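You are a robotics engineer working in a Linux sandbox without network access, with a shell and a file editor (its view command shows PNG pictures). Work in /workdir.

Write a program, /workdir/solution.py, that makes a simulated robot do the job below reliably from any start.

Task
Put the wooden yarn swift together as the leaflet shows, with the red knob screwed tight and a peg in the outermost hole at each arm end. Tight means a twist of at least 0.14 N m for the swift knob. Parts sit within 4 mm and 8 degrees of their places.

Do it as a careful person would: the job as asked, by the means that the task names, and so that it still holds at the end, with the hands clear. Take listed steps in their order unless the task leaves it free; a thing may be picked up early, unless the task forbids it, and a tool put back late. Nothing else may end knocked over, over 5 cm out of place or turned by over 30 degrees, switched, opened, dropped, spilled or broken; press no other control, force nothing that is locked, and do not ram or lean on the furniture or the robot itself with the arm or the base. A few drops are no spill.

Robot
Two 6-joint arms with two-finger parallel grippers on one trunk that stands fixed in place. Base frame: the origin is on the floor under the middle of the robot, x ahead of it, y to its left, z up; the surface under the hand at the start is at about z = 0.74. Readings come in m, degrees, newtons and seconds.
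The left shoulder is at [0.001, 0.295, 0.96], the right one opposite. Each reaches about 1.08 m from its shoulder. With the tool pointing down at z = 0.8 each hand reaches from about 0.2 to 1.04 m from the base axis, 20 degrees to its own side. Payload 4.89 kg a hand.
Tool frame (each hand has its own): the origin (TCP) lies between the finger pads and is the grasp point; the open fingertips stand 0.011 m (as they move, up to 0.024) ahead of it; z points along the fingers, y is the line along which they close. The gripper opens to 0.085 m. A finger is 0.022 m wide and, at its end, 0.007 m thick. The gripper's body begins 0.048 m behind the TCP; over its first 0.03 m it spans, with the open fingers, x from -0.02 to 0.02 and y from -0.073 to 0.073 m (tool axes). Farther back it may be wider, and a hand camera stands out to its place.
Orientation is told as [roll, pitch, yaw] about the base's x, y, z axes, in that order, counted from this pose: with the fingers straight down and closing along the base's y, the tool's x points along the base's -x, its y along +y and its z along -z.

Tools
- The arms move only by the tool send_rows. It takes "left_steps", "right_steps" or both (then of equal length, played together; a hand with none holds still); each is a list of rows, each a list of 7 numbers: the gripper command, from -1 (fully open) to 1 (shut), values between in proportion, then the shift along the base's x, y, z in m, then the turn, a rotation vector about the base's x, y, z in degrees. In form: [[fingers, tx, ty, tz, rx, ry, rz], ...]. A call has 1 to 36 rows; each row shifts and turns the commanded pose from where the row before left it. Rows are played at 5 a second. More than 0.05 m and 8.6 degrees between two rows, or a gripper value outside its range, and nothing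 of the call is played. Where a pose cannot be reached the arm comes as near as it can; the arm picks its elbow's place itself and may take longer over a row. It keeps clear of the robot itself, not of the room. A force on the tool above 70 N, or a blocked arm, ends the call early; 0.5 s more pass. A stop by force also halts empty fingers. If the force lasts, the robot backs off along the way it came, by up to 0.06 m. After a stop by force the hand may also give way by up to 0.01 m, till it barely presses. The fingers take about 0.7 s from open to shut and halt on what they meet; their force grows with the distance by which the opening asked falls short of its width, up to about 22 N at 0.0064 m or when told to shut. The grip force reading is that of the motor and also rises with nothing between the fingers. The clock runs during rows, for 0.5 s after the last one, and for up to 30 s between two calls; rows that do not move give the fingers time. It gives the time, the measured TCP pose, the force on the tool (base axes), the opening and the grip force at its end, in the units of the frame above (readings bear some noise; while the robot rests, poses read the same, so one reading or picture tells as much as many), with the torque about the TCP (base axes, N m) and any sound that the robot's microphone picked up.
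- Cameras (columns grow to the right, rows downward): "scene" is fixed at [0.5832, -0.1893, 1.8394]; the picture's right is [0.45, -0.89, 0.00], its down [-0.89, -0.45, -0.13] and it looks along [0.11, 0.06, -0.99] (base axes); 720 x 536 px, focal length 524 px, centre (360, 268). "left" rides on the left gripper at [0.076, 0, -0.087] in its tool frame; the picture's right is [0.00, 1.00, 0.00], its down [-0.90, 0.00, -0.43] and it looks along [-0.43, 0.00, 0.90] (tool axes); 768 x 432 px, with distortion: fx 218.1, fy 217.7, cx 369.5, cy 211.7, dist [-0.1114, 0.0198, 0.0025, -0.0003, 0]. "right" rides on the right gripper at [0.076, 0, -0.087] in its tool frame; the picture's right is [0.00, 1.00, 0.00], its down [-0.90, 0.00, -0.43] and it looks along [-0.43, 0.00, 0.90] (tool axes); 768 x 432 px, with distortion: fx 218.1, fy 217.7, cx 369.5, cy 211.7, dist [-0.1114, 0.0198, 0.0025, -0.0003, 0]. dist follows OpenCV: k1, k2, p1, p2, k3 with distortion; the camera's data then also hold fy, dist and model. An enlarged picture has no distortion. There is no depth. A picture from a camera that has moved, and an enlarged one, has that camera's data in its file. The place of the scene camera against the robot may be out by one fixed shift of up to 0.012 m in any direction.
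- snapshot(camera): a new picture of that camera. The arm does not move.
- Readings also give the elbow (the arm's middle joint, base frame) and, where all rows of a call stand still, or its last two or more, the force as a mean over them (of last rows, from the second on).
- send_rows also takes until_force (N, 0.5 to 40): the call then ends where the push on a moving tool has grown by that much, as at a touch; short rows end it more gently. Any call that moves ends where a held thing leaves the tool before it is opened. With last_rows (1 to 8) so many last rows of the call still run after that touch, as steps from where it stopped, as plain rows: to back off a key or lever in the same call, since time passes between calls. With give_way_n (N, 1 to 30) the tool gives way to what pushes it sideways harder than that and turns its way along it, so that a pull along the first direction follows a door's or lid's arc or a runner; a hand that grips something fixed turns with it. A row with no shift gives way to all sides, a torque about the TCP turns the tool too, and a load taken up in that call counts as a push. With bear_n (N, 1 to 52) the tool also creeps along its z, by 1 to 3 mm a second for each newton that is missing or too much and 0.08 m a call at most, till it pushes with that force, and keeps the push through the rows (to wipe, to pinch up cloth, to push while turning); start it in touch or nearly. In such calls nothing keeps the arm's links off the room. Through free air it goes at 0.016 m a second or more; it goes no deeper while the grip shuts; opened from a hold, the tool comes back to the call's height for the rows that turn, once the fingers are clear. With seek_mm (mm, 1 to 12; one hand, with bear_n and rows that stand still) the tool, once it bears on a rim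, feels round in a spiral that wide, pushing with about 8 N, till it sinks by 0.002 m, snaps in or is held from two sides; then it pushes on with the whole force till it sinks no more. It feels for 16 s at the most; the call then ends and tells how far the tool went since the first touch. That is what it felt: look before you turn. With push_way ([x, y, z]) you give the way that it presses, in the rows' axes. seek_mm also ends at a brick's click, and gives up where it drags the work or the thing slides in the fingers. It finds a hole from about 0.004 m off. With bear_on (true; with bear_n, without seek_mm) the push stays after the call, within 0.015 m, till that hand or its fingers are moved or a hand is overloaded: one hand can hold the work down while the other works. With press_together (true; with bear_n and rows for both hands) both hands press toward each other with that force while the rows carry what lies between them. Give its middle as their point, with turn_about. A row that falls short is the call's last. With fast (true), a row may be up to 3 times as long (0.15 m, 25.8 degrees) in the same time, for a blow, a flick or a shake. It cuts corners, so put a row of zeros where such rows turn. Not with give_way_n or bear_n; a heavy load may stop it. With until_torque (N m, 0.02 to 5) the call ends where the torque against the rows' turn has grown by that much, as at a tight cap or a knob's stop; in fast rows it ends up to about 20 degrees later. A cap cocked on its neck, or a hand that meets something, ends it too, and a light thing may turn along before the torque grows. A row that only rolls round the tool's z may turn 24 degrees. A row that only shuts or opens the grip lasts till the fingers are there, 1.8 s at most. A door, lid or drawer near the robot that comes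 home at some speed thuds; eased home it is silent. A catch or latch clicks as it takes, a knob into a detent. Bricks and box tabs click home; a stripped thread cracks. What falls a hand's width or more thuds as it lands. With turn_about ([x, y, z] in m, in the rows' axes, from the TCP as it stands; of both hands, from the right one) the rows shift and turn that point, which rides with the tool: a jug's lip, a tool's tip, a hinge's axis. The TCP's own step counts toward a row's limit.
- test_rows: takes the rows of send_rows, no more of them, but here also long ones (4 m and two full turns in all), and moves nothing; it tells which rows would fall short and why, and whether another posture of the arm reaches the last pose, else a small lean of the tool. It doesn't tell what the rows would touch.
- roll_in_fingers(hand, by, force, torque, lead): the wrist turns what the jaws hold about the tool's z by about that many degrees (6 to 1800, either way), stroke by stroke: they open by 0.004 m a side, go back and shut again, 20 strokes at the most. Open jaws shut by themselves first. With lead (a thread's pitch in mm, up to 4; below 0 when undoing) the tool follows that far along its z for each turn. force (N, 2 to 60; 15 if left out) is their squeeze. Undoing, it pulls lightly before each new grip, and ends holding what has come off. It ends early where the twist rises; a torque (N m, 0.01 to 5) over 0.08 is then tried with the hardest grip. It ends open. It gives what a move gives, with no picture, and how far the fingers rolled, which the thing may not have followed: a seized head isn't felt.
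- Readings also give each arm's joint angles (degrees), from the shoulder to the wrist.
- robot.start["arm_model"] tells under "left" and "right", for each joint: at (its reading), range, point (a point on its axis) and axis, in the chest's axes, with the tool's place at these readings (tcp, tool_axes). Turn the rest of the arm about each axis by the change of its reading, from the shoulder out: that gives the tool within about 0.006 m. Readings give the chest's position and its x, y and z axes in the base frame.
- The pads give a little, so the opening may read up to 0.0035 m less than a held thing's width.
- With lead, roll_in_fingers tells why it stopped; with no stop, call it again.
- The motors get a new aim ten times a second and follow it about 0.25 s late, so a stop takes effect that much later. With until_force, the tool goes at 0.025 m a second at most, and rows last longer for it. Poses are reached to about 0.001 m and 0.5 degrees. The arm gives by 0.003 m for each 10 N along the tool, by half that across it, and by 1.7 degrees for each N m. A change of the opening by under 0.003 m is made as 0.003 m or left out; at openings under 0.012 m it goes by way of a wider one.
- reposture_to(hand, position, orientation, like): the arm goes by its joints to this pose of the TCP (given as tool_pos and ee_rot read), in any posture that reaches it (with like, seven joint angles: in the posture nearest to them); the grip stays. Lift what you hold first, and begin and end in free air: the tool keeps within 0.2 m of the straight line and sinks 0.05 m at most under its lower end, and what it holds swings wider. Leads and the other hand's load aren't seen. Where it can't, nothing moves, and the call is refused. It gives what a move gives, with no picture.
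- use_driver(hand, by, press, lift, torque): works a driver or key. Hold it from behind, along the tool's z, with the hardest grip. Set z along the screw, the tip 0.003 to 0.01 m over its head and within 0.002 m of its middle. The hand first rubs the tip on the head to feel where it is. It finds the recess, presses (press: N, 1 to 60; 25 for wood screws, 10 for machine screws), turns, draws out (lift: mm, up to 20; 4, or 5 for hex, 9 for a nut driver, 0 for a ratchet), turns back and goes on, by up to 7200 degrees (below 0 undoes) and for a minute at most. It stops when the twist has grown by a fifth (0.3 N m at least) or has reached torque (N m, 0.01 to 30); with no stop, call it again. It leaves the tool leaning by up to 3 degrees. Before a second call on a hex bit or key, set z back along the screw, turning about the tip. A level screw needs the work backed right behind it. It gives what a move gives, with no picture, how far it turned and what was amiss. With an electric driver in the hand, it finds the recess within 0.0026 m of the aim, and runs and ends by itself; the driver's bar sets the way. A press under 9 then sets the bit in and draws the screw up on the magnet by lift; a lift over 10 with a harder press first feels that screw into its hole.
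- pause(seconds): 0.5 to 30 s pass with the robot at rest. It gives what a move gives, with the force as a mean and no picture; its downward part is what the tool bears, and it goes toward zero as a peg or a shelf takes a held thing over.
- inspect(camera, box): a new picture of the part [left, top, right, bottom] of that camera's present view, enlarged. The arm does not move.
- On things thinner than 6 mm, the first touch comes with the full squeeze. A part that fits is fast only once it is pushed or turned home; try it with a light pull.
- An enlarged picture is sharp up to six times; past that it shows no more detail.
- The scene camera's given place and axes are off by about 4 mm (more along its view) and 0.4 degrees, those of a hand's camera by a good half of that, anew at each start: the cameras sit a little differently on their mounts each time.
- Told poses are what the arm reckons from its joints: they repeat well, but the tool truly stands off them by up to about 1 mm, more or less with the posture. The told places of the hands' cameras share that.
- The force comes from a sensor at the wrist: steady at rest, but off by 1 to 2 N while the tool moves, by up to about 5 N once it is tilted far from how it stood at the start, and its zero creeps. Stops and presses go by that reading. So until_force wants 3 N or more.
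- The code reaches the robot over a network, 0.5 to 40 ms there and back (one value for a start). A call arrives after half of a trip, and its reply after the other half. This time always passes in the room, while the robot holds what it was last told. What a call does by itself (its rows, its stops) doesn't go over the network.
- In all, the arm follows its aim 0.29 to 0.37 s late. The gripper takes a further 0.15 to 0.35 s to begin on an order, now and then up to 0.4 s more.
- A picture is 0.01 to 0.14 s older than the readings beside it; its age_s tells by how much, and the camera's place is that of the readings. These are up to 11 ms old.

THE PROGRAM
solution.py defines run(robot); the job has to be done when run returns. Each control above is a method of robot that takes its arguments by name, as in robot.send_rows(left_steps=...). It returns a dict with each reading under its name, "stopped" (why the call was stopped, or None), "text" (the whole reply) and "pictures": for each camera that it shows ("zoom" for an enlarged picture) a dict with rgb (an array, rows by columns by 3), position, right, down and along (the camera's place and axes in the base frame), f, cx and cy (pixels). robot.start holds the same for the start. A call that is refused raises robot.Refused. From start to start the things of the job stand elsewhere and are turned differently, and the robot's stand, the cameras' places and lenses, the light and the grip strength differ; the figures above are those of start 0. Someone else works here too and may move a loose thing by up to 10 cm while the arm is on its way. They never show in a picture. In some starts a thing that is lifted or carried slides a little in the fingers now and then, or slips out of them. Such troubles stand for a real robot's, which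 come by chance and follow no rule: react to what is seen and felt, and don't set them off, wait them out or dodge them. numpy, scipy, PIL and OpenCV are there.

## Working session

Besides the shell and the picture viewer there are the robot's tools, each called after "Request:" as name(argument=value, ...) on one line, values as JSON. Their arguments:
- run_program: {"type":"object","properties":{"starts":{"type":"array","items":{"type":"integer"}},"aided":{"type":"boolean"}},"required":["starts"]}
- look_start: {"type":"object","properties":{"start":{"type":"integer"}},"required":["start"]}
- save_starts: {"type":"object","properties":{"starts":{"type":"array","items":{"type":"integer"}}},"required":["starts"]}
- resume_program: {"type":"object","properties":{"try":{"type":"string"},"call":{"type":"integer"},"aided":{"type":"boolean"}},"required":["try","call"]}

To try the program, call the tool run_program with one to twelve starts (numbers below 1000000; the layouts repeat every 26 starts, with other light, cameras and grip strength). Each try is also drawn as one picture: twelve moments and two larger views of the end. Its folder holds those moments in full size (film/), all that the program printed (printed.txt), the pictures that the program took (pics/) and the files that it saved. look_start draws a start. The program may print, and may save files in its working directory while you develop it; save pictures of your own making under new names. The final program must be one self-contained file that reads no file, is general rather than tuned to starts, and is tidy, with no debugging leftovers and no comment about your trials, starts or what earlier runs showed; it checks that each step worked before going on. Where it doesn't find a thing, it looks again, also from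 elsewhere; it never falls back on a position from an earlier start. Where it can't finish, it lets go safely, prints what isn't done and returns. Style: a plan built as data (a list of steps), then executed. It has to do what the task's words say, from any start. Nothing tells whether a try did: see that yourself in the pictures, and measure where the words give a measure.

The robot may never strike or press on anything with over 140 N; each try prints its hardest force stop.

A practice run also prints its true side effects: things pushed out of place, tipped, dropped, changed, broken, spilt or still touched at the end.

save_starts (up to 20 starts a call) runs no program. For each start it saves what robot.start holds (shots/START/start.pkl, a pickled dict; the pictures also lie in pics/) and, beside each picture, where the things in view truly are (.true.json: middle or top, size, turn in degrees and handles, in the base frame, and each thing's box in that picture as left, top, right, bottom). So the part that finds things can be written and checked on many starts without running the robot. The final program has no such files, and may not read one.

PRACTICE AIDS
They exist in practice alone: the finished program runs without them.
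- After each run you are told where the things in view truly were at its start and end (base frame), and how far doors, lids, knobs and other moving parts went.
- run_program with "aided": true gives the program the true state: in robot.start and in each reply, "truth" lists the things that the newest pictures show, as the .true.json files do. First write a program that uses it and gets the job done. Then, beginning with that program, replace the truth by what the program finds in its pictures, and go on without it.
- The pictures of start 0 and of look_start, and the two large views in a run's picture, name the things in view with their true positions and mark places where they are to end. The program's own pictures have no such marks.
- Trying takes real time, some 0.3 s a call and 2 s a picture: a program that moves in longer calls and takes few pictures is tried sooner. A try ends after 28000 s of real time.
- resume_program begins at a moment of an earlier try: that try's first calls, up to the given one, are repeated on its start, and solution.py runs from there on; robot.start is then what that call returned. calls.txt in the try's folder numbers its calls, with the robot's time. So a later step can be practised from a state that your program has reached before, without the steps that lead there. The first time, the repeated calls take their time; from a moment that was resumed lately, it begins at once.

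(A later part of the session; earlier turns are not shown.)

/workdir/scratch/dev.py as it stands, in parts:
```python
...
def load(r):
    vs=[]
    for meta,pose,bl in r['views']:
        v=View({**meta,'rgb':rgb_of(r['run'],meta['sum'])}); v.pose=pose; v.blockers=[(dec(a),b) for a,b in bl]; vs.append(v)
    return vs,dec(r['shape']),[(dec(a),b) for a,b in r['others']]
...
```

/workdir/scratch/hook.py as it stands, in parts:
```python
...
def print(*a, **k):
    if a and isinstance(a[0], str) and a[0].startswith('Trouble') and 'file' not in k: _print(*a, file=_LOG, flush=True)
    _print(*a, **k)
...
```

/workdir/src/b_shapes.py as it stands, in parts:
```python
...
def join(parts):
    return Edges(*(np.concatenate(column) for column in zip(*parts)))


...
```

```bash
cd /workdir && cat > scratch/t43.py <<'E'
import pickle,glob,sys,numpy as np
def yaw(p): return np.degrees(np.arctan2(p[1,0],p[0,0]))
for d in sorted(glob.glob('/workdir/runs/060*'))+sorted(glob.glob('/workdir/runs/05[67]*')):
    out=[]
    for k in range(9,19):
        try: s=pickle.load(open(f'{d}/state{k}.pkl','rb'))
        except FileNotFoundError: continue
        T={t['name']:t for t in s['things']}
        if T['lower arm']['seated']: out.append(f"{k}:{(yaw(T['lower arm']['pose'])-yaw(T['pin foot']['pose']))%180-45:+.1f}")
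    print(d.split('/')[-1],' '.join(out))
E
python scratch/t43.py; grep -n "^==" runs/060_start74/log.txt; ls start0/pics shots 2>/dev/null | head -20
```

```text
060_start63 10:-0.6 11:-0.4 12:-0.6 13:-0.6 14:+0.9 15:+0.7 16:+0.8 17:+0.8 18:+1.0
060_start64 10:+0.2 11:+0.5 12:+0.8 13:+0.7 14:-6.2 15:-6.1 16:-6.1 17:-6.1 18:-6.1
060_start65 10:-0.2 11:-0.1 12:-0.0 13:-0.2 14:-0.1 15:+0.1 16:-0.3 17:+0.0 18:+0.2
060_start66 10:-0.3 11:-0.2 12:-0.2 13:-0.3 14:+0.4 15:+0.2 16:+0.1 17:+0.1 18:+0.0
060_start67 10:-0.1 11:+0.0 12:-0.0 13:-0.0 14:+0.3 15:+0.1 16:+0.1 17:-0.5 18:-0.0
060_start68 10:+0.1 11:+0.3 12:+0.3 13:+0.2 14:+0.7 15:+0.8 16:+1.0 17:+0.7 18:+0.6
060_start69 10:+0.3 11:-0.1 12:-0.1 13:-0.2 14:-0.1 15:-0.2 16:-0.3 17:-0.2 18:+0.3
060_start70 10:+0.0 11:+0.1 12:+0.2 13:-0.1 14:+0.8 15:+0.6 16:+0.5 17:+0.5 18:+0.7
060_start71 10:-0.3 11:-0.5 12:-0.4 13:-0.5 14:-0.5 15:-0.6 16:-0.5 17:-0.3 18:-0.1
060_start72 10:+0.2 11:+0.2 12:+0.1 13:+0.5 14:+0.1 15:+0.3 16:+0.1 17:-0.1 18:+0.3
060_start73 10:+0.4 11:+0.3 12:+0.4 13:+0.2 14:+2.1 15:+2.1 16:+2.0 17:+2.1 18:+2.1
060_start74 10:-0.2 11:-0.2 12:-0.2 13:-0.3 14:-11.7 15:-11.6 16:-11.6 17:-11.9 18:-12.2
056_start40 9:+0.0 10:+0.1 11:-0.1 12:-0.0 13:+0.3 14:+0.5 15:+0.3 16:+0.4 17:+0.7
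056_start41 9:+0.1 10:+0.1 11:+0.1 12:+0.1 13:+0.7 14:+0.4 15:+0.4 16:+0.8 17:+0.7
056_start42 9:+1.0 10:+1.0 11:+0.7 12:+0.8 13:+1.1 14:+0.6 15:+1.4 16:+1.1 17:+1.0
056_start43 9:-0.1 10:+0.0 11:-0.1 12:-0.1 13:+0.3 14:+0.2 15:-0.1 16:-0.1 17:+0.2
056_start44 9:+0.0 10:+0.0 11:-0.1 12:-0.1 13:-0.1 14:-0.2 15:+0.4 16:-0.9 17:-0.5
056_start45 9:-0.1 10:-0.2 11:-0.0 12:-0.1 13:+0.4 14:+0.2 15:-0.2 16:-0.0 17:-0.3
056_start46 9:+0.2 10:+0.1 11:+0.0 12:-0.1 13:+0.0 14:-0.2 15:-0.0 16:+0.3 17:+0.6
056_start47 9:-0.4 10:-0.8 11:-0.8 12:-0.8 13:-0.9 14:-0.8
056_start48 9:-0.1 10:-0.0 11:-0.2 12:-0.1 13:+0.6 14:+0.5 15:+0.2 16:+1.2 17:+1.2
056_start49 9:+0.0 10:+0.3 11:+0.3 12:+0.2 13:-9.9 14:-9.9 15:-10.1 16:-10.3 17:-10.9
056_start50 9:+1.3 10:+2.2 11:+2.1 12:+2.0 13:-2.6 14:-2.9 15:-2.9 16:-2.3 17:-2.4
056_start51 9:-0.5 10:-0.7 11:-0.8 12:-0.9 13:-0.4 14:-0.6 15:-0.4 16:-0.6 17:-0.5
057_start47 9:-1.4 10:-1.3 11:-1.3 12:-1.4 13:-1.5 14:-1.6 15:-1.7 16:-1.7 17:-1.8
057_start52 9:+0.5 10:+0.5 11:+0.4 12:+0.3 13:+0.4 14:+0.5 15:+0.6 16:+0.3 17:+0.5
057_start53 9:-0.0 10:+0.1 11:+0.5 12:+0.2 13:+1.1 14:+0.9 15:+0.9 16:+0.7 17:+0.1
057_start54 9:+0.4 10:+0.4 11:+0.4 12:+0.3 13:+0.3 14:+0.3 15:+0.3 16:+0.5 17:+0.6
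057_start55 9:+0.2 10:+0.2 11:+0.1 12:+0.1 13:+0.8 14:+0.9 15:+0.9 16:+1.1 17:+1.3
057_start56 
057_start57 9:-0.1 10:-0.4 11:-0.3 12:-0.6 13:-0.4 14:-0.6 15:-0.5 16:-0.5 17:-0.4
057_start58 9:-0.1 10:-0.0 11:-0.1 12:-0.0 13:-4.4 14:-4.6 15:-4.2 16:-4.0 17:-3.9
057_start59 9:-0.3 10:-0.4 11:-0.6 12:-0.6 13:-0.1 14:-0.1 15:-0.0 16:+0.6 17:+0.6
057_start60 9:-0.2 10:-0.8 11:-0.9 12:-0.9 13:-0.7 14:-0.8 15:-1.1 16:-1.3 17:-1.0
057_start61 9:+0.1 10:+0.1 11:+0.0 12:-0.1 13:-0.1 14:-0.1 15:-0.3 16:-0.6 17:-0.7
057_start62 9:-0.1 10:-0.2 11:+0.1 12:-0.0 13:-0.1 14:-0.5 15:-0.1 16:-0.3 17:-0.4
1:== 0 find the parts (call 0, t 0, real 0)
58:== 1 check the cameras (call 13, t 9.6, real 67)
123:== 2 see where the parts lie now (call 39, t 80.8, real 124)
164:== 3 gather the parts (call 50, t 91.3, real 182)
165:== 4 make room (call 50, t 91.3, real 182)
189:== 5 set out the foot with the pin (call 66, t 135.2, real 224)
202:== RECOVER call 75 t 153.1
272:== 6 lay the cross foot over it (call 112, t 226.4, real 329)
325:== 7 put on the spacer (call 143, t 307.1, real 431)
360:== 8 put on the first washer (call 164, t 351.7, real 480)
393:== 9 put on the lower arm (call 183, t 391.2, real 542)
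427:== 10 lay the upper arm over it (call 203, t 431.9, real 594)
465:== 11 put on the second washer (call 223, t 474.2, real 653)
503:== 12 set the knob on the pin (call 243, t 516.5, real 727)
532:== 13 screw the knob tight (call 262, t 562.9, real 821)
562:== 14 put in the first peg (call 278, t 744.8, real 1416)
601:== 15 put in the second peg (call 301, t 814.6, real 1590)
636:== 16 put in the third peg (call 324, t 872.5, real 1731)
670:== 17 put in the fourth peg (call 346, t 933.3, real 1875)
705:== end 18 (call 369, t 999.0, real 2031)
shots:
0
1
10
11
12
13
14
15
16
17
18
19
2
20
21
22
23
24
25
```

View /workdir/runs/060_start74/film.png

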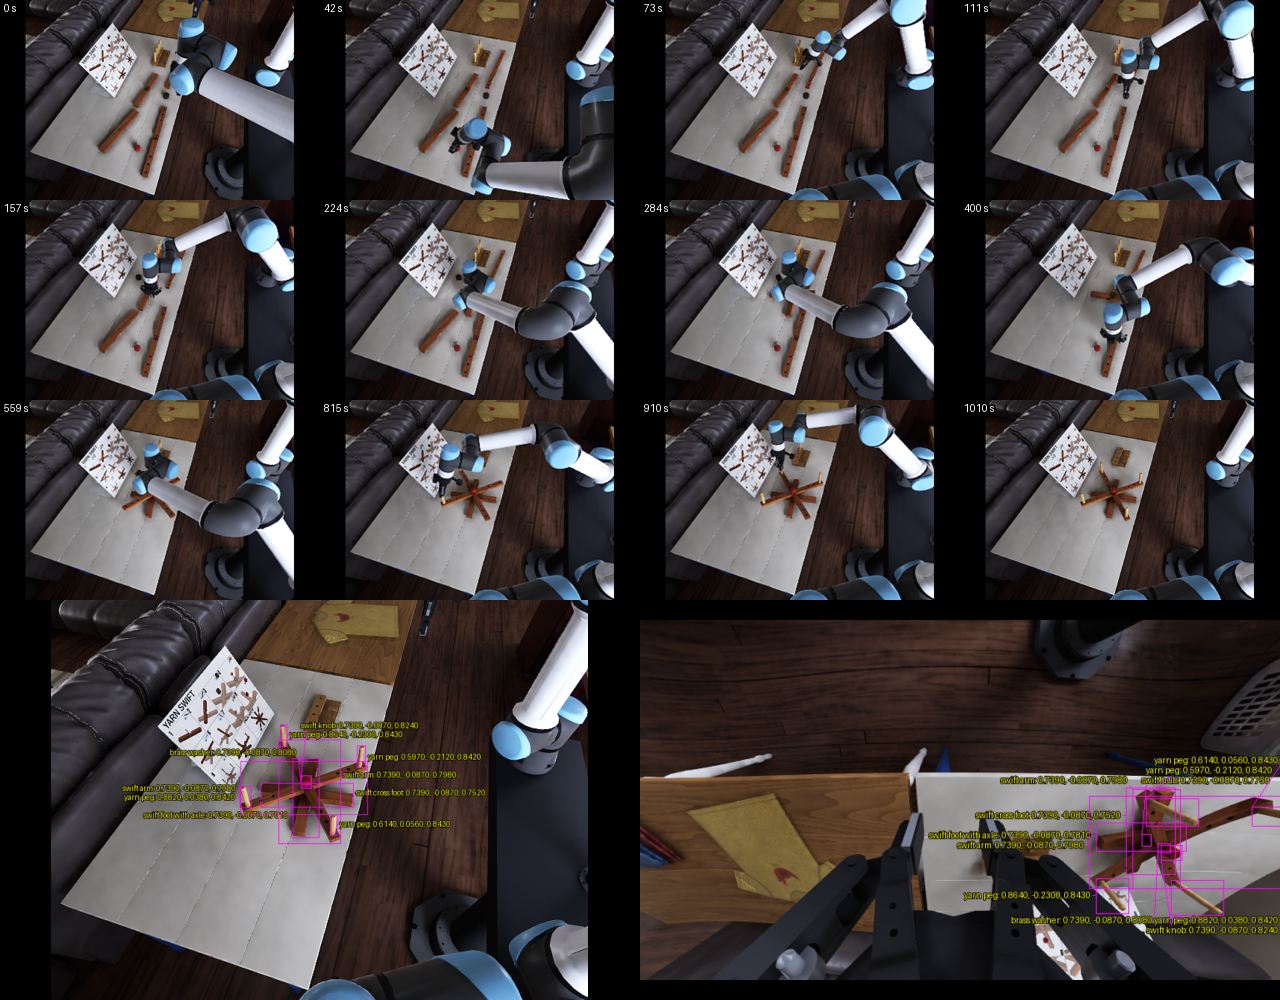

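```bash
cd /workdir && sed -n 526,562p runs/060_start74/log.txt | cut -c1-330; echo; awk '/^== 13/,/^== 14/' runs/060_start64/log.txt | cut -c1-260; echo;  awk '/^== 13/,/^== 14/' runs/060_start65/log.txt | cut -c1-260
```

```text
#257 t549.6 send l 6r d[0.2 0.4 0.1]  -> [740.5 -87.9 857.2] [0.0, 0.4, -23.8] w32.7 F[0.2, 0.1, -0.5] T[-0.02, 0.03, -0.01]   e45.6
#258 t551.5 send l 6r d[-0.   0.2  0. ]  -> [740.4 -87.6 857. ] [0.0, 0.4, -23.8] w32.7 F[0.0, -0.1, -0.4] T[0.0, 0.02, -0.02]   e45.7
#259 t554.2 send l 14r d[  0.    0.  -16.6] {'until_force': 4.0} -> [740.3 -87.5 848.2] [0.0, 0.4, -23.8] w32.7 F[-0.3, 0.5, 0.8] T[-0.07, -0.02, -0.02] stopped in row 11 (left hand): the force on the tool changed by as much as was asked; the commanded pose now lies on the row's line, as far along as the tool got  e46.3
#260 t559.1 send l 21r d[-0.3 -0.6 -0. ] {'bear_n': 2.6, 'push_way': [0, 0, -1]} -> [739.9 -87.2 847.8] [0.0, 0.1, 176.1] w32.7 F[-3.2, 2.5, 3.2] T[0.17, 0.08, 0.02]   e47.3
#261 t560.8 send l 1r d[0. 0. 0.]  -> [739.8 -87.2 847.7] [0.0, 0.2, 175.9] w48.3 F[-0.1, 0.1, 0.1] T[-0.01, -0.01, -0.01]   e47.4
#262 t562.9 send l 7r d[ 0.  0. 45.]  -> [740.6 -87.3 892.1] [0.0, 0.2, 176.4] w48.3 F[-0.3, 0.3, -0.4] T[-0.04, -0.01, -0.03]   e43.9
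== 13 screw the knob tight (call 262, t 562.9, real 821)
   GRIP 0.2s ('left', 'knob', 'cost', 0.0, np.float64(0.1), 'open', 48, '[739.8 -86.8 847.1] yaw 140.0 sl 0.0')
#263 t568.8 send l 23r d[-0.2  1.3 -0.9]  -> [740.4 -85.9 892.1] [0.5, 0.0, -39.8] w64.5 F[0.3, 0.4, -0.3] T[-0.06, 0.06, -0.04]   e44.0
#264 inspect left [304, 153, 432, 276]
   fit200 KNOB #264 [740.4 -87.3 818.4] yaw 0.0 sl 0.0 d[-0.4  0.5  0.5] score 0.99 body:0.99
#265 t570.9 send l 6r d[ 0.  -1.4 -9.8]  -> [740.7 -86.8 882.1] [0.5, 0.0, -39.8] w48.3 F[-0.4, 0.1, 0.4] T[-0.01, -0.03, -0.01]   e44.6
#266 t573.5 send l 10r d[  0.    0.  -34.8] {'until_force': 5} -> [740.7 -87.  847.2] [0.5, 0.1, -39.8] w48.3 F[0.0, 0.1, 0.7] T[-0.01, 0.01, 0.0]   e47.0
#267 t633.0 roll l 0r d {'hand': 'left', 'by': 1080, 'force': 15, 'torque': 0.07, 'lead': 1.25} -> [740.2 -85.9 844.6] [0.4, 0.3, -179.4] w50.8 F[-0.4, 0.0, -0.3] T[0.0, -0.04, -0.01]   e48.2
   TEXT fingers rolled: 860.0 | strokes: 6
#268 t637.7 send l 20r d[ 0.2 -1.4  0. ]  -> [740.5 -87.3 844.9] [0.4, -0.1, -40.4] w50.8 F[-0.2, 0.0, -0.5] T[0.0, -0.03, -0.02]   e47.4
#269 t698.1 roll l 0r d {'hand': 'left', 'by': 1080, 'force': 15, 'torque': 0.07, 'lead': 1.25} -> [740.  -85.8 842.1] [0.8, 0.1, 179.7] w51.3 F[0.1, 0.1, 0.1] T[-0.01, 0.03, -0.04]   e48.6
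   TEXT fingers rolled: 860.0 | strokes: 6
#270 t702.8 send l 20r d[ 0.4 -1.5  0. ]  -> [740.  -87.7 842.2] [-0.3, 0.0, -40.1] w51.3 F[-0.8, 0.1, 0.5] T[-0.01, -0.1, -0.01]   e47.3
#271 t732.9 roll l 0r d {'hand': 'left', 'by': 1080, 'force': 15, 'torque': 0.07, 'lead': 1.25} -> [739.3 -87.  841.8] [-0.3, 0.3, -65.4] w50.5 F[-0.4, -0.1, -0.1] T[0.01, -0.03, -0.02] the twist at the wrist rose to the torque asked for  e47.1
   TEXT fingers rolled: 262.0 | strokes: 4 | stopped: the twist at the wrist rose to the torque asked for
#272 t734.8 send l 6r d[ 1.1 -0.3  0. ]  -> [740.4 -87.4 841.7] [0.0, 0.2, -39.9] w50.5 F[0.0, 0.2, -0.3] T[-0.02, 0.03, -0.02]   e47.0
#273 t737.0 send l 1r d[0. 0. 0.]  -> [740.3 -87.6 841.8] [-0.1, 0.2, -39.9] w33.2 F[-0.4, -0.8, -0.1] T[-0.06, 0.04, -0.02]   e47.0
#274 t739.1 send l 7r d[0. 0. 0.] {'bear_n': 2.9, 'push_way': [0, 0, -1]} -> [740.3 -87.7 841.8] [0.0, 0.2, -43.6] w33.2 F[-1.0, -0.2, 3.7] T[0.0, 0.04, 0.17]   e47.0
#275 t741.2 send l 7r d[0. 0. 0.] {'bear_n': 2.9, 'push_way': [0, 0, -1]} -> [740.3 -87.7 841.8] [0.0, 0.2, -47.6] w33.2 F[-0.7, 0.1, 2.9] T[-0.06, 0.0, 0.21]   e47.0
#276 t742.5 send l 1r d[0. 0. 0.]  -> [740.3 -87.6 840.2] [0.0, 0.2, -48.2] w50.5 F[-0.9, 0.0, 0.6] T[0.02, -0.11, -0.03]   e47.2
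   WRENCH 0.19
#277 t744.8 send l 8r d[ 0.   0.  50.5]  -> [740.2 -87.3 891.2] [0.0, 0.1, -40.0] w50.5 F[-0.5, -0.5, -0.7] T[0.07, -0.04, -0.01]   e43.7
#278 inspect left [286, 131, 453, 287]
   fit201 GROUP #278 [740.7 -88.2 740.1] yaw -81.7 sl 0.0 d[-0.2 -0.1  0.1] score 0.44 body:0.96 end:0.64 lip:0.36 side:0.22 sockets:0.02
   fit202 GROUP #278 [740.1 -87.5 739.4] yaw -93.0 sl 0.0 d[ 0.5 -0.1 -0.6] score 0.62 lip:0.27 side:0.92 sockets:0.66
   fit203 GROUP #278 [740.6 -88.1 740.2] yaw -81.7 sl 0.0 d[-0.2  0.1  0.2] score 0.69 body:0.96 end:0.64 side:0.48
   fit204 PIN #278 [740.6 -88.1 740. ] yaw -81.7 sl 0.0 d[0. 0. 0.] score 0.00 
   fit205 KNOB #278 [740.1 -87.4 810.5] yaw -81.7 sl 0.0 d[-0.5  0.7  0. ] score 0.99 body:0.99
   fit206 KNOB #278 [740.1 -87.4 810.5] yaw -81.7 sl 0.0 d[-0.5  0.7 -5. ] score 0.99 body:0.99
   fit207 KNOB #278 [740.1 -87.4 810.5] yaw -81.7 sl 0.0 d[ -0.5   0.7 -10. ] score 0.99 body:0.99
== 14 put in the first peg (call 278, t 744.8, real 1416)

== 13 screw the knob tight (call 251, t 562.3, real 845)
   GRIP 0.2s ('left', 'knob', 'cost', 0.0, np.float64(0.2), 'open', 48, '[775.6  42.9 847.1] yaw 160.0 sl 0.0')
#252 t568.4 send l 24r d[ 0.6  0.9 -0.3]  -> [774.4  41.5 891.3] [0.1, -0.3, -20.3] w64.0 F[-0.4, 0.1, -0.6] T[-0.04, -0.05, -0.01]   e57.2
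#253 t569.6 send l 3r d[1.2 1.4 2.2]  -> [775.9  42.6 894.2] [0.0, 0.3, -19.9] w64.0 F[0.2, 0.5, 0.2] T[-0.1, 0.03, -0.01]   e56.1
#254 inspect left [302, 157, 430, 268]
   fit177 KNOB #254 [775.3  42.1 817.9] yaw 0.0 sl 0.0 d[-0.2  0.2  0.1] score 0.95 body:0.95
#255 t571.6 send l 6r d[ -0.6  -0.5 -10.7]  -> [775.9  42.1 883.4] [0.0, 0.3, -19.9] w48.0 F[0.3, 0.1, 0.4] T[-0.03, 0.05, 0.0]   e56.8
#256 t574.3 send l 10r d[  0.    0.  -34.9] {'until_force': 5} -> [775.6  42.2 847.8] [0.0, 0.3, -19.9] w48.0 F[-0.5, 0.1, 0.6] T[-0.04, -0.08, 0.0]   e58.9
#257 t646.0 roll l 0r d {'hand': 'left', 'by': 1080, 'force': 15, 'torque': 0.07, 'lead': 1.25} -> [775.7  41.7 845.5] [-1.0, 0.0, -169.3] w50.4 F[-0.1, 0.4, 0.9] T[-0.09, -0.01, 0.0]   e58.6
   TEXT fingers rolled: 1050.0 | strokes: 7
#258 t650.9 send l 21r d[-0.4  0.4  0. ]  -> [775.5  41.4 845.4] [0.2, 0.1, -20.1] w50.4 F[-0.6, -0.1, 0.9] T[-0.03, -0.08, 0.0]   e59.2
#259 t711.7 roll l 0r d {'hand': 'left', 'by': 1080, 'force': 15, 'torque': 0.07, 'lead': 1.25} -> [774.8  42.4 843.6] [0.6, -0.6, -169.8] w50.0 F[-0.4, 0.0, 0.8] T[-0.01, -0.04, 0.0]   e59.6
   TEXT fingers rolled: 870.0 | strokes: 6
#260 t716.6 send l 21r d[ 0.5 -0.3  0. ]  -> [774.9  42.2 843.8] [-0.3, 0.0, -20.2] w50.0 F[-0.4, 0.1, 0.6] T[-0.04, -0.05, -0.02]   e59.8
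#261 t732.9 roll l 0r d {'hand': 'left', 'by': 1080, 'force': 15, 'torque': 0.07, 'lead': 1.25} -> [775.2  42.1 843.8] [-0.2, -0.2, -93.0] w50.0 F[0.2, 0.1, 0.7] T[-0.02, 0.04, -0.01] the twist at the wrist rose to the torque asked for  e59.5
   TEXT fingers rolled: 61.0 | strokes: 3 | stopped: the twist at the wrist rose to the torque asked for
#262 t735.9 send l 12r d[ 0.1 -0.   0. ]  -> [775.2  42.  844. ] [-0.1, 0.0, -19.7] w50.0 F[0.0, 0.6, 0.2] T[-0.1, 0.02, -0.01]   e59.6
#263 t737.9 send l 1r d[0. 0. 0.]  -> [775.2  42.  844.1] [-0.1, 0.0, -19.7] w34.0 F[-0.1, 0.4, 0.6] T[-0.01, -0.01, -0.02]   e59.6
#264 t739.9 send l 7r d[0. 0. 0.] {'bear_n': 2.9, 'push_way': [0, 0, -1]} -> [775.2  42.  844.1] [-0.1, 0.0, -23.4] w34.0 F[-1.1, 1.0, 3.0] T[-0.14, -0.11, 0.21]   e59.6
#265 t742.0 send l 7r d[0. 0. 0.] {'bear_n': 2.9, 'push_way': [0, 0, -1]} -> [775.3  41.9 844. ] [-0.1, 0.0, -27.1] w34.0 F[-0.4, -0.1, 2.9] T[0.0, -0.04, 0.29]   e59.6
#266 t743.3 send l 1r d[0. 0. 0.]  -> [775.1  41.9 843.2] [-0.1, 0.0, -27.8] w49.6 F[0.2, 0.2, 1.1] T[-0.05, 0.04, -0.01]   e59.7
   WRENCH 0.22
#267 t745.3 send l 7r d[ 0.   0.  49.7]  -> [775.1  42.1 892.1] [-0.1, -0.1, -19.9] w49.6 F[-0.8, 0.6, -0.1] T[-0.11, -0.11, -0.03]   e56.9
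#268 inspect left [289, 137, 440, 279]
   fit178 GROUP #268 [775.6  41.5 739.7] yaw -42.2 sl 0.0 d[ 0.4 -0.1 -0.3] score 0.48 body:0.78 end:0.21 lip:0.09 side:0.65 sockets:0.69
   fit179 GROUP #268 [775.5  41.6 739.6] yaw -42.2 sl 0.0 d[-0.1  0.1 -0.4] score 0.60 lip:0.00 side:0.99 sockets:0.83
   fit180 GROUP #268 [775.1  41.7 740.3] yaw -35.3 sl 0.0 d[-0.3 -0.   0.3] score 0.67 body:0.60 side:0.74
   fit181 PIN #268 [775.1  41.7 740. ] yaw -35.3 sl 0.0 d[0. 0. 0.] score 0.00 
   fit182 KNOB #268 [775.   41.5 811. ] yaw -35.3 sl 0.0 d[-0.1 -0.2  0.5] score 0.94 body:0.94
   fit183 KNOB #268 [775.   41.5 811. ] yaw -35.3 sl 0.0 d[-0.1 -0.2 -4.5] score 0.94 body:0.94
   fit184 KNOB #268 [775.   41.5 811. ] yaw -35.3 sl 0.0 d[-0.1 -0.2 -9.5] score 0.94 body:0.94
== 14 put in the first peg (call 268, t 745.3, real 1380)

== 13 screw the knob tight (call 239, t 514.9, real 726)
   GRIP 0.3s ('right', 'knob', 'cost', 0.0, np.float64(0.1), 'open', 48, '[ 714.9 -147.2  847.2] yaw -170.0 sl 0.0')
#240 t521.7 send l 29r d[-215.4  666.3  157. ]  -> [ 500.5  521.3 1050.3] [0.2, -0.3, 0.0] w47.6 F[-0.3, -0.3, 0.3] T[0.04, -0.03, 0.01]   e110.2
#241 t526.7 send r 18r d[ 214.9  532.8 -157.8]  -> [ 714.1 -146.7  891. ] [-0.1, -0.1, 10.1] w64.0 F[-0.5, -0.4, -0.5] T[0.06, -0.1, 0.0]   e81.3
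#242 inspect right [310, 166, 438, 271]
   fit188 KNOB #242 [ 714.8 -147.3  818.2] yaw 0.0 sl 0.0 d[-0.  -0.1  0.2] score 0.95 body:0.95
#243 t528.7 send r 6r d[ 0.7 -0.6 -8.9]  -> [ 714.7 -147.   882.5] [-0.1, -0.1, 10.1] w48.0 F[-0.3, -0.2, 0.1] T[0.03, -0.06, 0.01]   e81.7
#244 t531.6 send r 11r d[  0.    0.  -35.4] {'until_force': 5} -> [ 714.7 -147.2  847.4] [-0.1, -0.1, 10.1] w48.0 F[-0.3, -0.2, 0.0] T[0.04, -0.07, 0.02]   e83.5
#245 t604.8 roll r 0r d {'hand': 'right', 'by': 1080, 'force': 15, 'torque': 0.07, 'lead': 1.25} -> [ 715.5 -147.2  843.4] [0.2, -0.1, -139.7] w50.4 F[-0.5, -0.7, -0.2] T[0.11, -0.1, 0.01]   e83.5
   TEXT fingers rolled: 1050.0 | strokes: 7
#246 t609.7 send r 21r d[-0.7 -0.1  0. ]  -> [ 715.7 -147.1  843.2] [0.1, 0.1, 9.9] w50.4 F[-0.5, -0.5, -0.6] T[0.08, -0.08, 0.01]   e83.3
#247 t669.7 roll r 0r d {'hand': 'right', 'by': 1080, 'force': 15, 'torque': 0.07, 'lead': 1.25} -> [ 715.4 -147.6  841.6] [-0.2, 0.6, -139.6] w50.4 F[-0.8, -0.3, -0.2] T[0.05, -0.14, -0.01]   e84.0
   TEXT fingers rolled: 870.0 | strokes: 6
#248 t674.6 send r 21r d[-0.6  0.3  0. ]  -> [ 715.4 -147.6  841.4] [0.2, 0.0, 9.7] w50.4 F[-0.4, 0.0, -0.2] T[0.02, -0.09, -0.01]   e83.6
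#249 t690.9 roll r 0r d {'hand': 'right', 'by': 1080, 'force': 15, 'torque': 0.07, 'lead': 1.25} -> [ 715.6 -147.4  841.3] [0.2, 0.0, 9.8] w50.4 F[-0.7, -0.3, -0.3] T[0.06, -0.12, -0.01] the twist at the wrist rose to the torque asked for  e83.6
   TEXT fingers rolled: 38.0 | strokes: 2 | stopped: the twist at the wrist rose to the torque asked for
#250 t692.2 send r 3r d[-0.8  0.1  0. ]  -> [ 714.5 -146.8  841.3] [0.2, 0.0, 9.8] w50.4 F[-0.4, -0.1, -0.1] T[0.02, -0.07, 0.0]   e83.7
#251 t694.4 send r 1r d[0. 0. 0.]  -> [ 714.6 -147.   841.3] [0.2, 0.0, 9.8] w32.8 F[0.2, -0.9, -0.3] T[0.08, -0.05, -0.01]   e83.7
#252 t696.5 send r 7r d[0. 0. 0.] {'bear_n': 2.6, 'push_way': [0, 0, -1]} -> [ 714.6 -147.   841.3] [0.3, 0.0, 6.1] w32.8 F[-0.7, -0.5, 2.6] T[0.03, -0.09, 0.13]   e83.7
#253 t698.6 send r 7r d[0. 0. 0.] {'bear_n': 2.6, 'push_way': [0, 0, -1]} -> [ 714.6 -146.9  841.3] [0.3, 0.0, 2.2] w32.8 F[-0.7, -0.6, 4.2] T[0.01, 0.0, 0.17]   e83.7
#254 t700.7 send r 7r d[0. 0. 0.] {'bear_n': 2.6, 'push_way': [0, 0, -1]} -> [ 714.6 -146.8  841.3] [0.3, 0.0, -1.6] w32.8 F[-0.7, -0.6, 2.4] T[0.07, -0.11, 0.2]   e83.7
#255 t702.8 send r 7r d[0. 0. 0.] {'bear_n': 2.6, 'push_way': [0, 0, -1]} -> [ 714.6 -146.8  841.3] [0.3, 0.0, -5.4] w32.8 F[-0.5, -0.9, 2.0] T[0.1, -0.09, 0.23]   e83.8
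#256 t704.2 send r 1r d[0. 0. 0.]  -> [ 714.8 -147.   840.3] [0.3, 0.0, -5.9] w50.4 F[-0.7, -0.2, -0.4] T[0.05, -0.12, 0.0]   e83.8
   WRENCH 0.20
#257 t706.5 send r 8r d[ 0.   0.  50.8]  -> [ 714.6 -147.5  891.2] [0.1, 0.0, 9.9] w50.4 F[-0.8, 0.1, -1.1] T[0.0, -0.12, -0.01]   e81.2
#258 inspect right [308, 148, 446, 278]
   fit189 GROUP #258 [ 715.  -147.3  739.7] yaw 44.6 sl 0.0 d[ 0.1 -0.2 -0.3] score 0.68 body:0.34 end:1.00 lip:0.62 notch:0.69 side:0.83 sockets:0.56
   fit190 GROUP #258 [ 714.8 -147.4  740.3] yaw 44.6 sl 0.0 d[0.  0.1 0.3] score 0.70 lip:0.62 notch:0.54 side:0.89 sockets:0.75
   fit191 GROUP #258 [ 715.4 -147.4  739.3] yaw 44.6 sl 0.0 d[ 0.4 -0.1 -0.7] score 0.80 body:0.48 end:1.00 side:0.91
   fit192 PIN #258 [ 715.4 -147.4  740. ] yaw 44.6 sl 0.0 d[0. 0. 0.] score 0.00 
   fit193 KNOB #258 [ 715.1 -147.4  811.1] yaw 44.6 sl 0.0 d[-0.3 -0.1  0.6] score 0.93 body:0.93
   fit194 KNOB #258 [ 715.1 -147.4  811.1] yaw 44.6 sl 0.0 d[-0.3 -0.1 -4.4] score 0.93 body:0.93
   fit195 KNOB #258 [ 715.1 -147.4  811.1] yaw 44.6 sl 0.0 d[-0.3 -0.1 -9.4] score 0.93 body:0.93
== 14 put in the first peg (call 258, t 706.5, real 1278)
```

```bash
cd /workdir && ls scratch/*.png | head -40; cat shots/0/*/000_scene.true.json 2>/dev/null | head -c 3000; ls shots/0 shots/0/pics
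```

```text
scratch/a.png
scratch/b.png
scratch/c.png
scratch/m0.png
scratch/m1.png
scratch/m2.png
shots/0:
pics
start.pkl

shots/0/pics:
000_left.json
000_left.png
000_right.json
000_right.png
000_scene.json
000_scene.png
```

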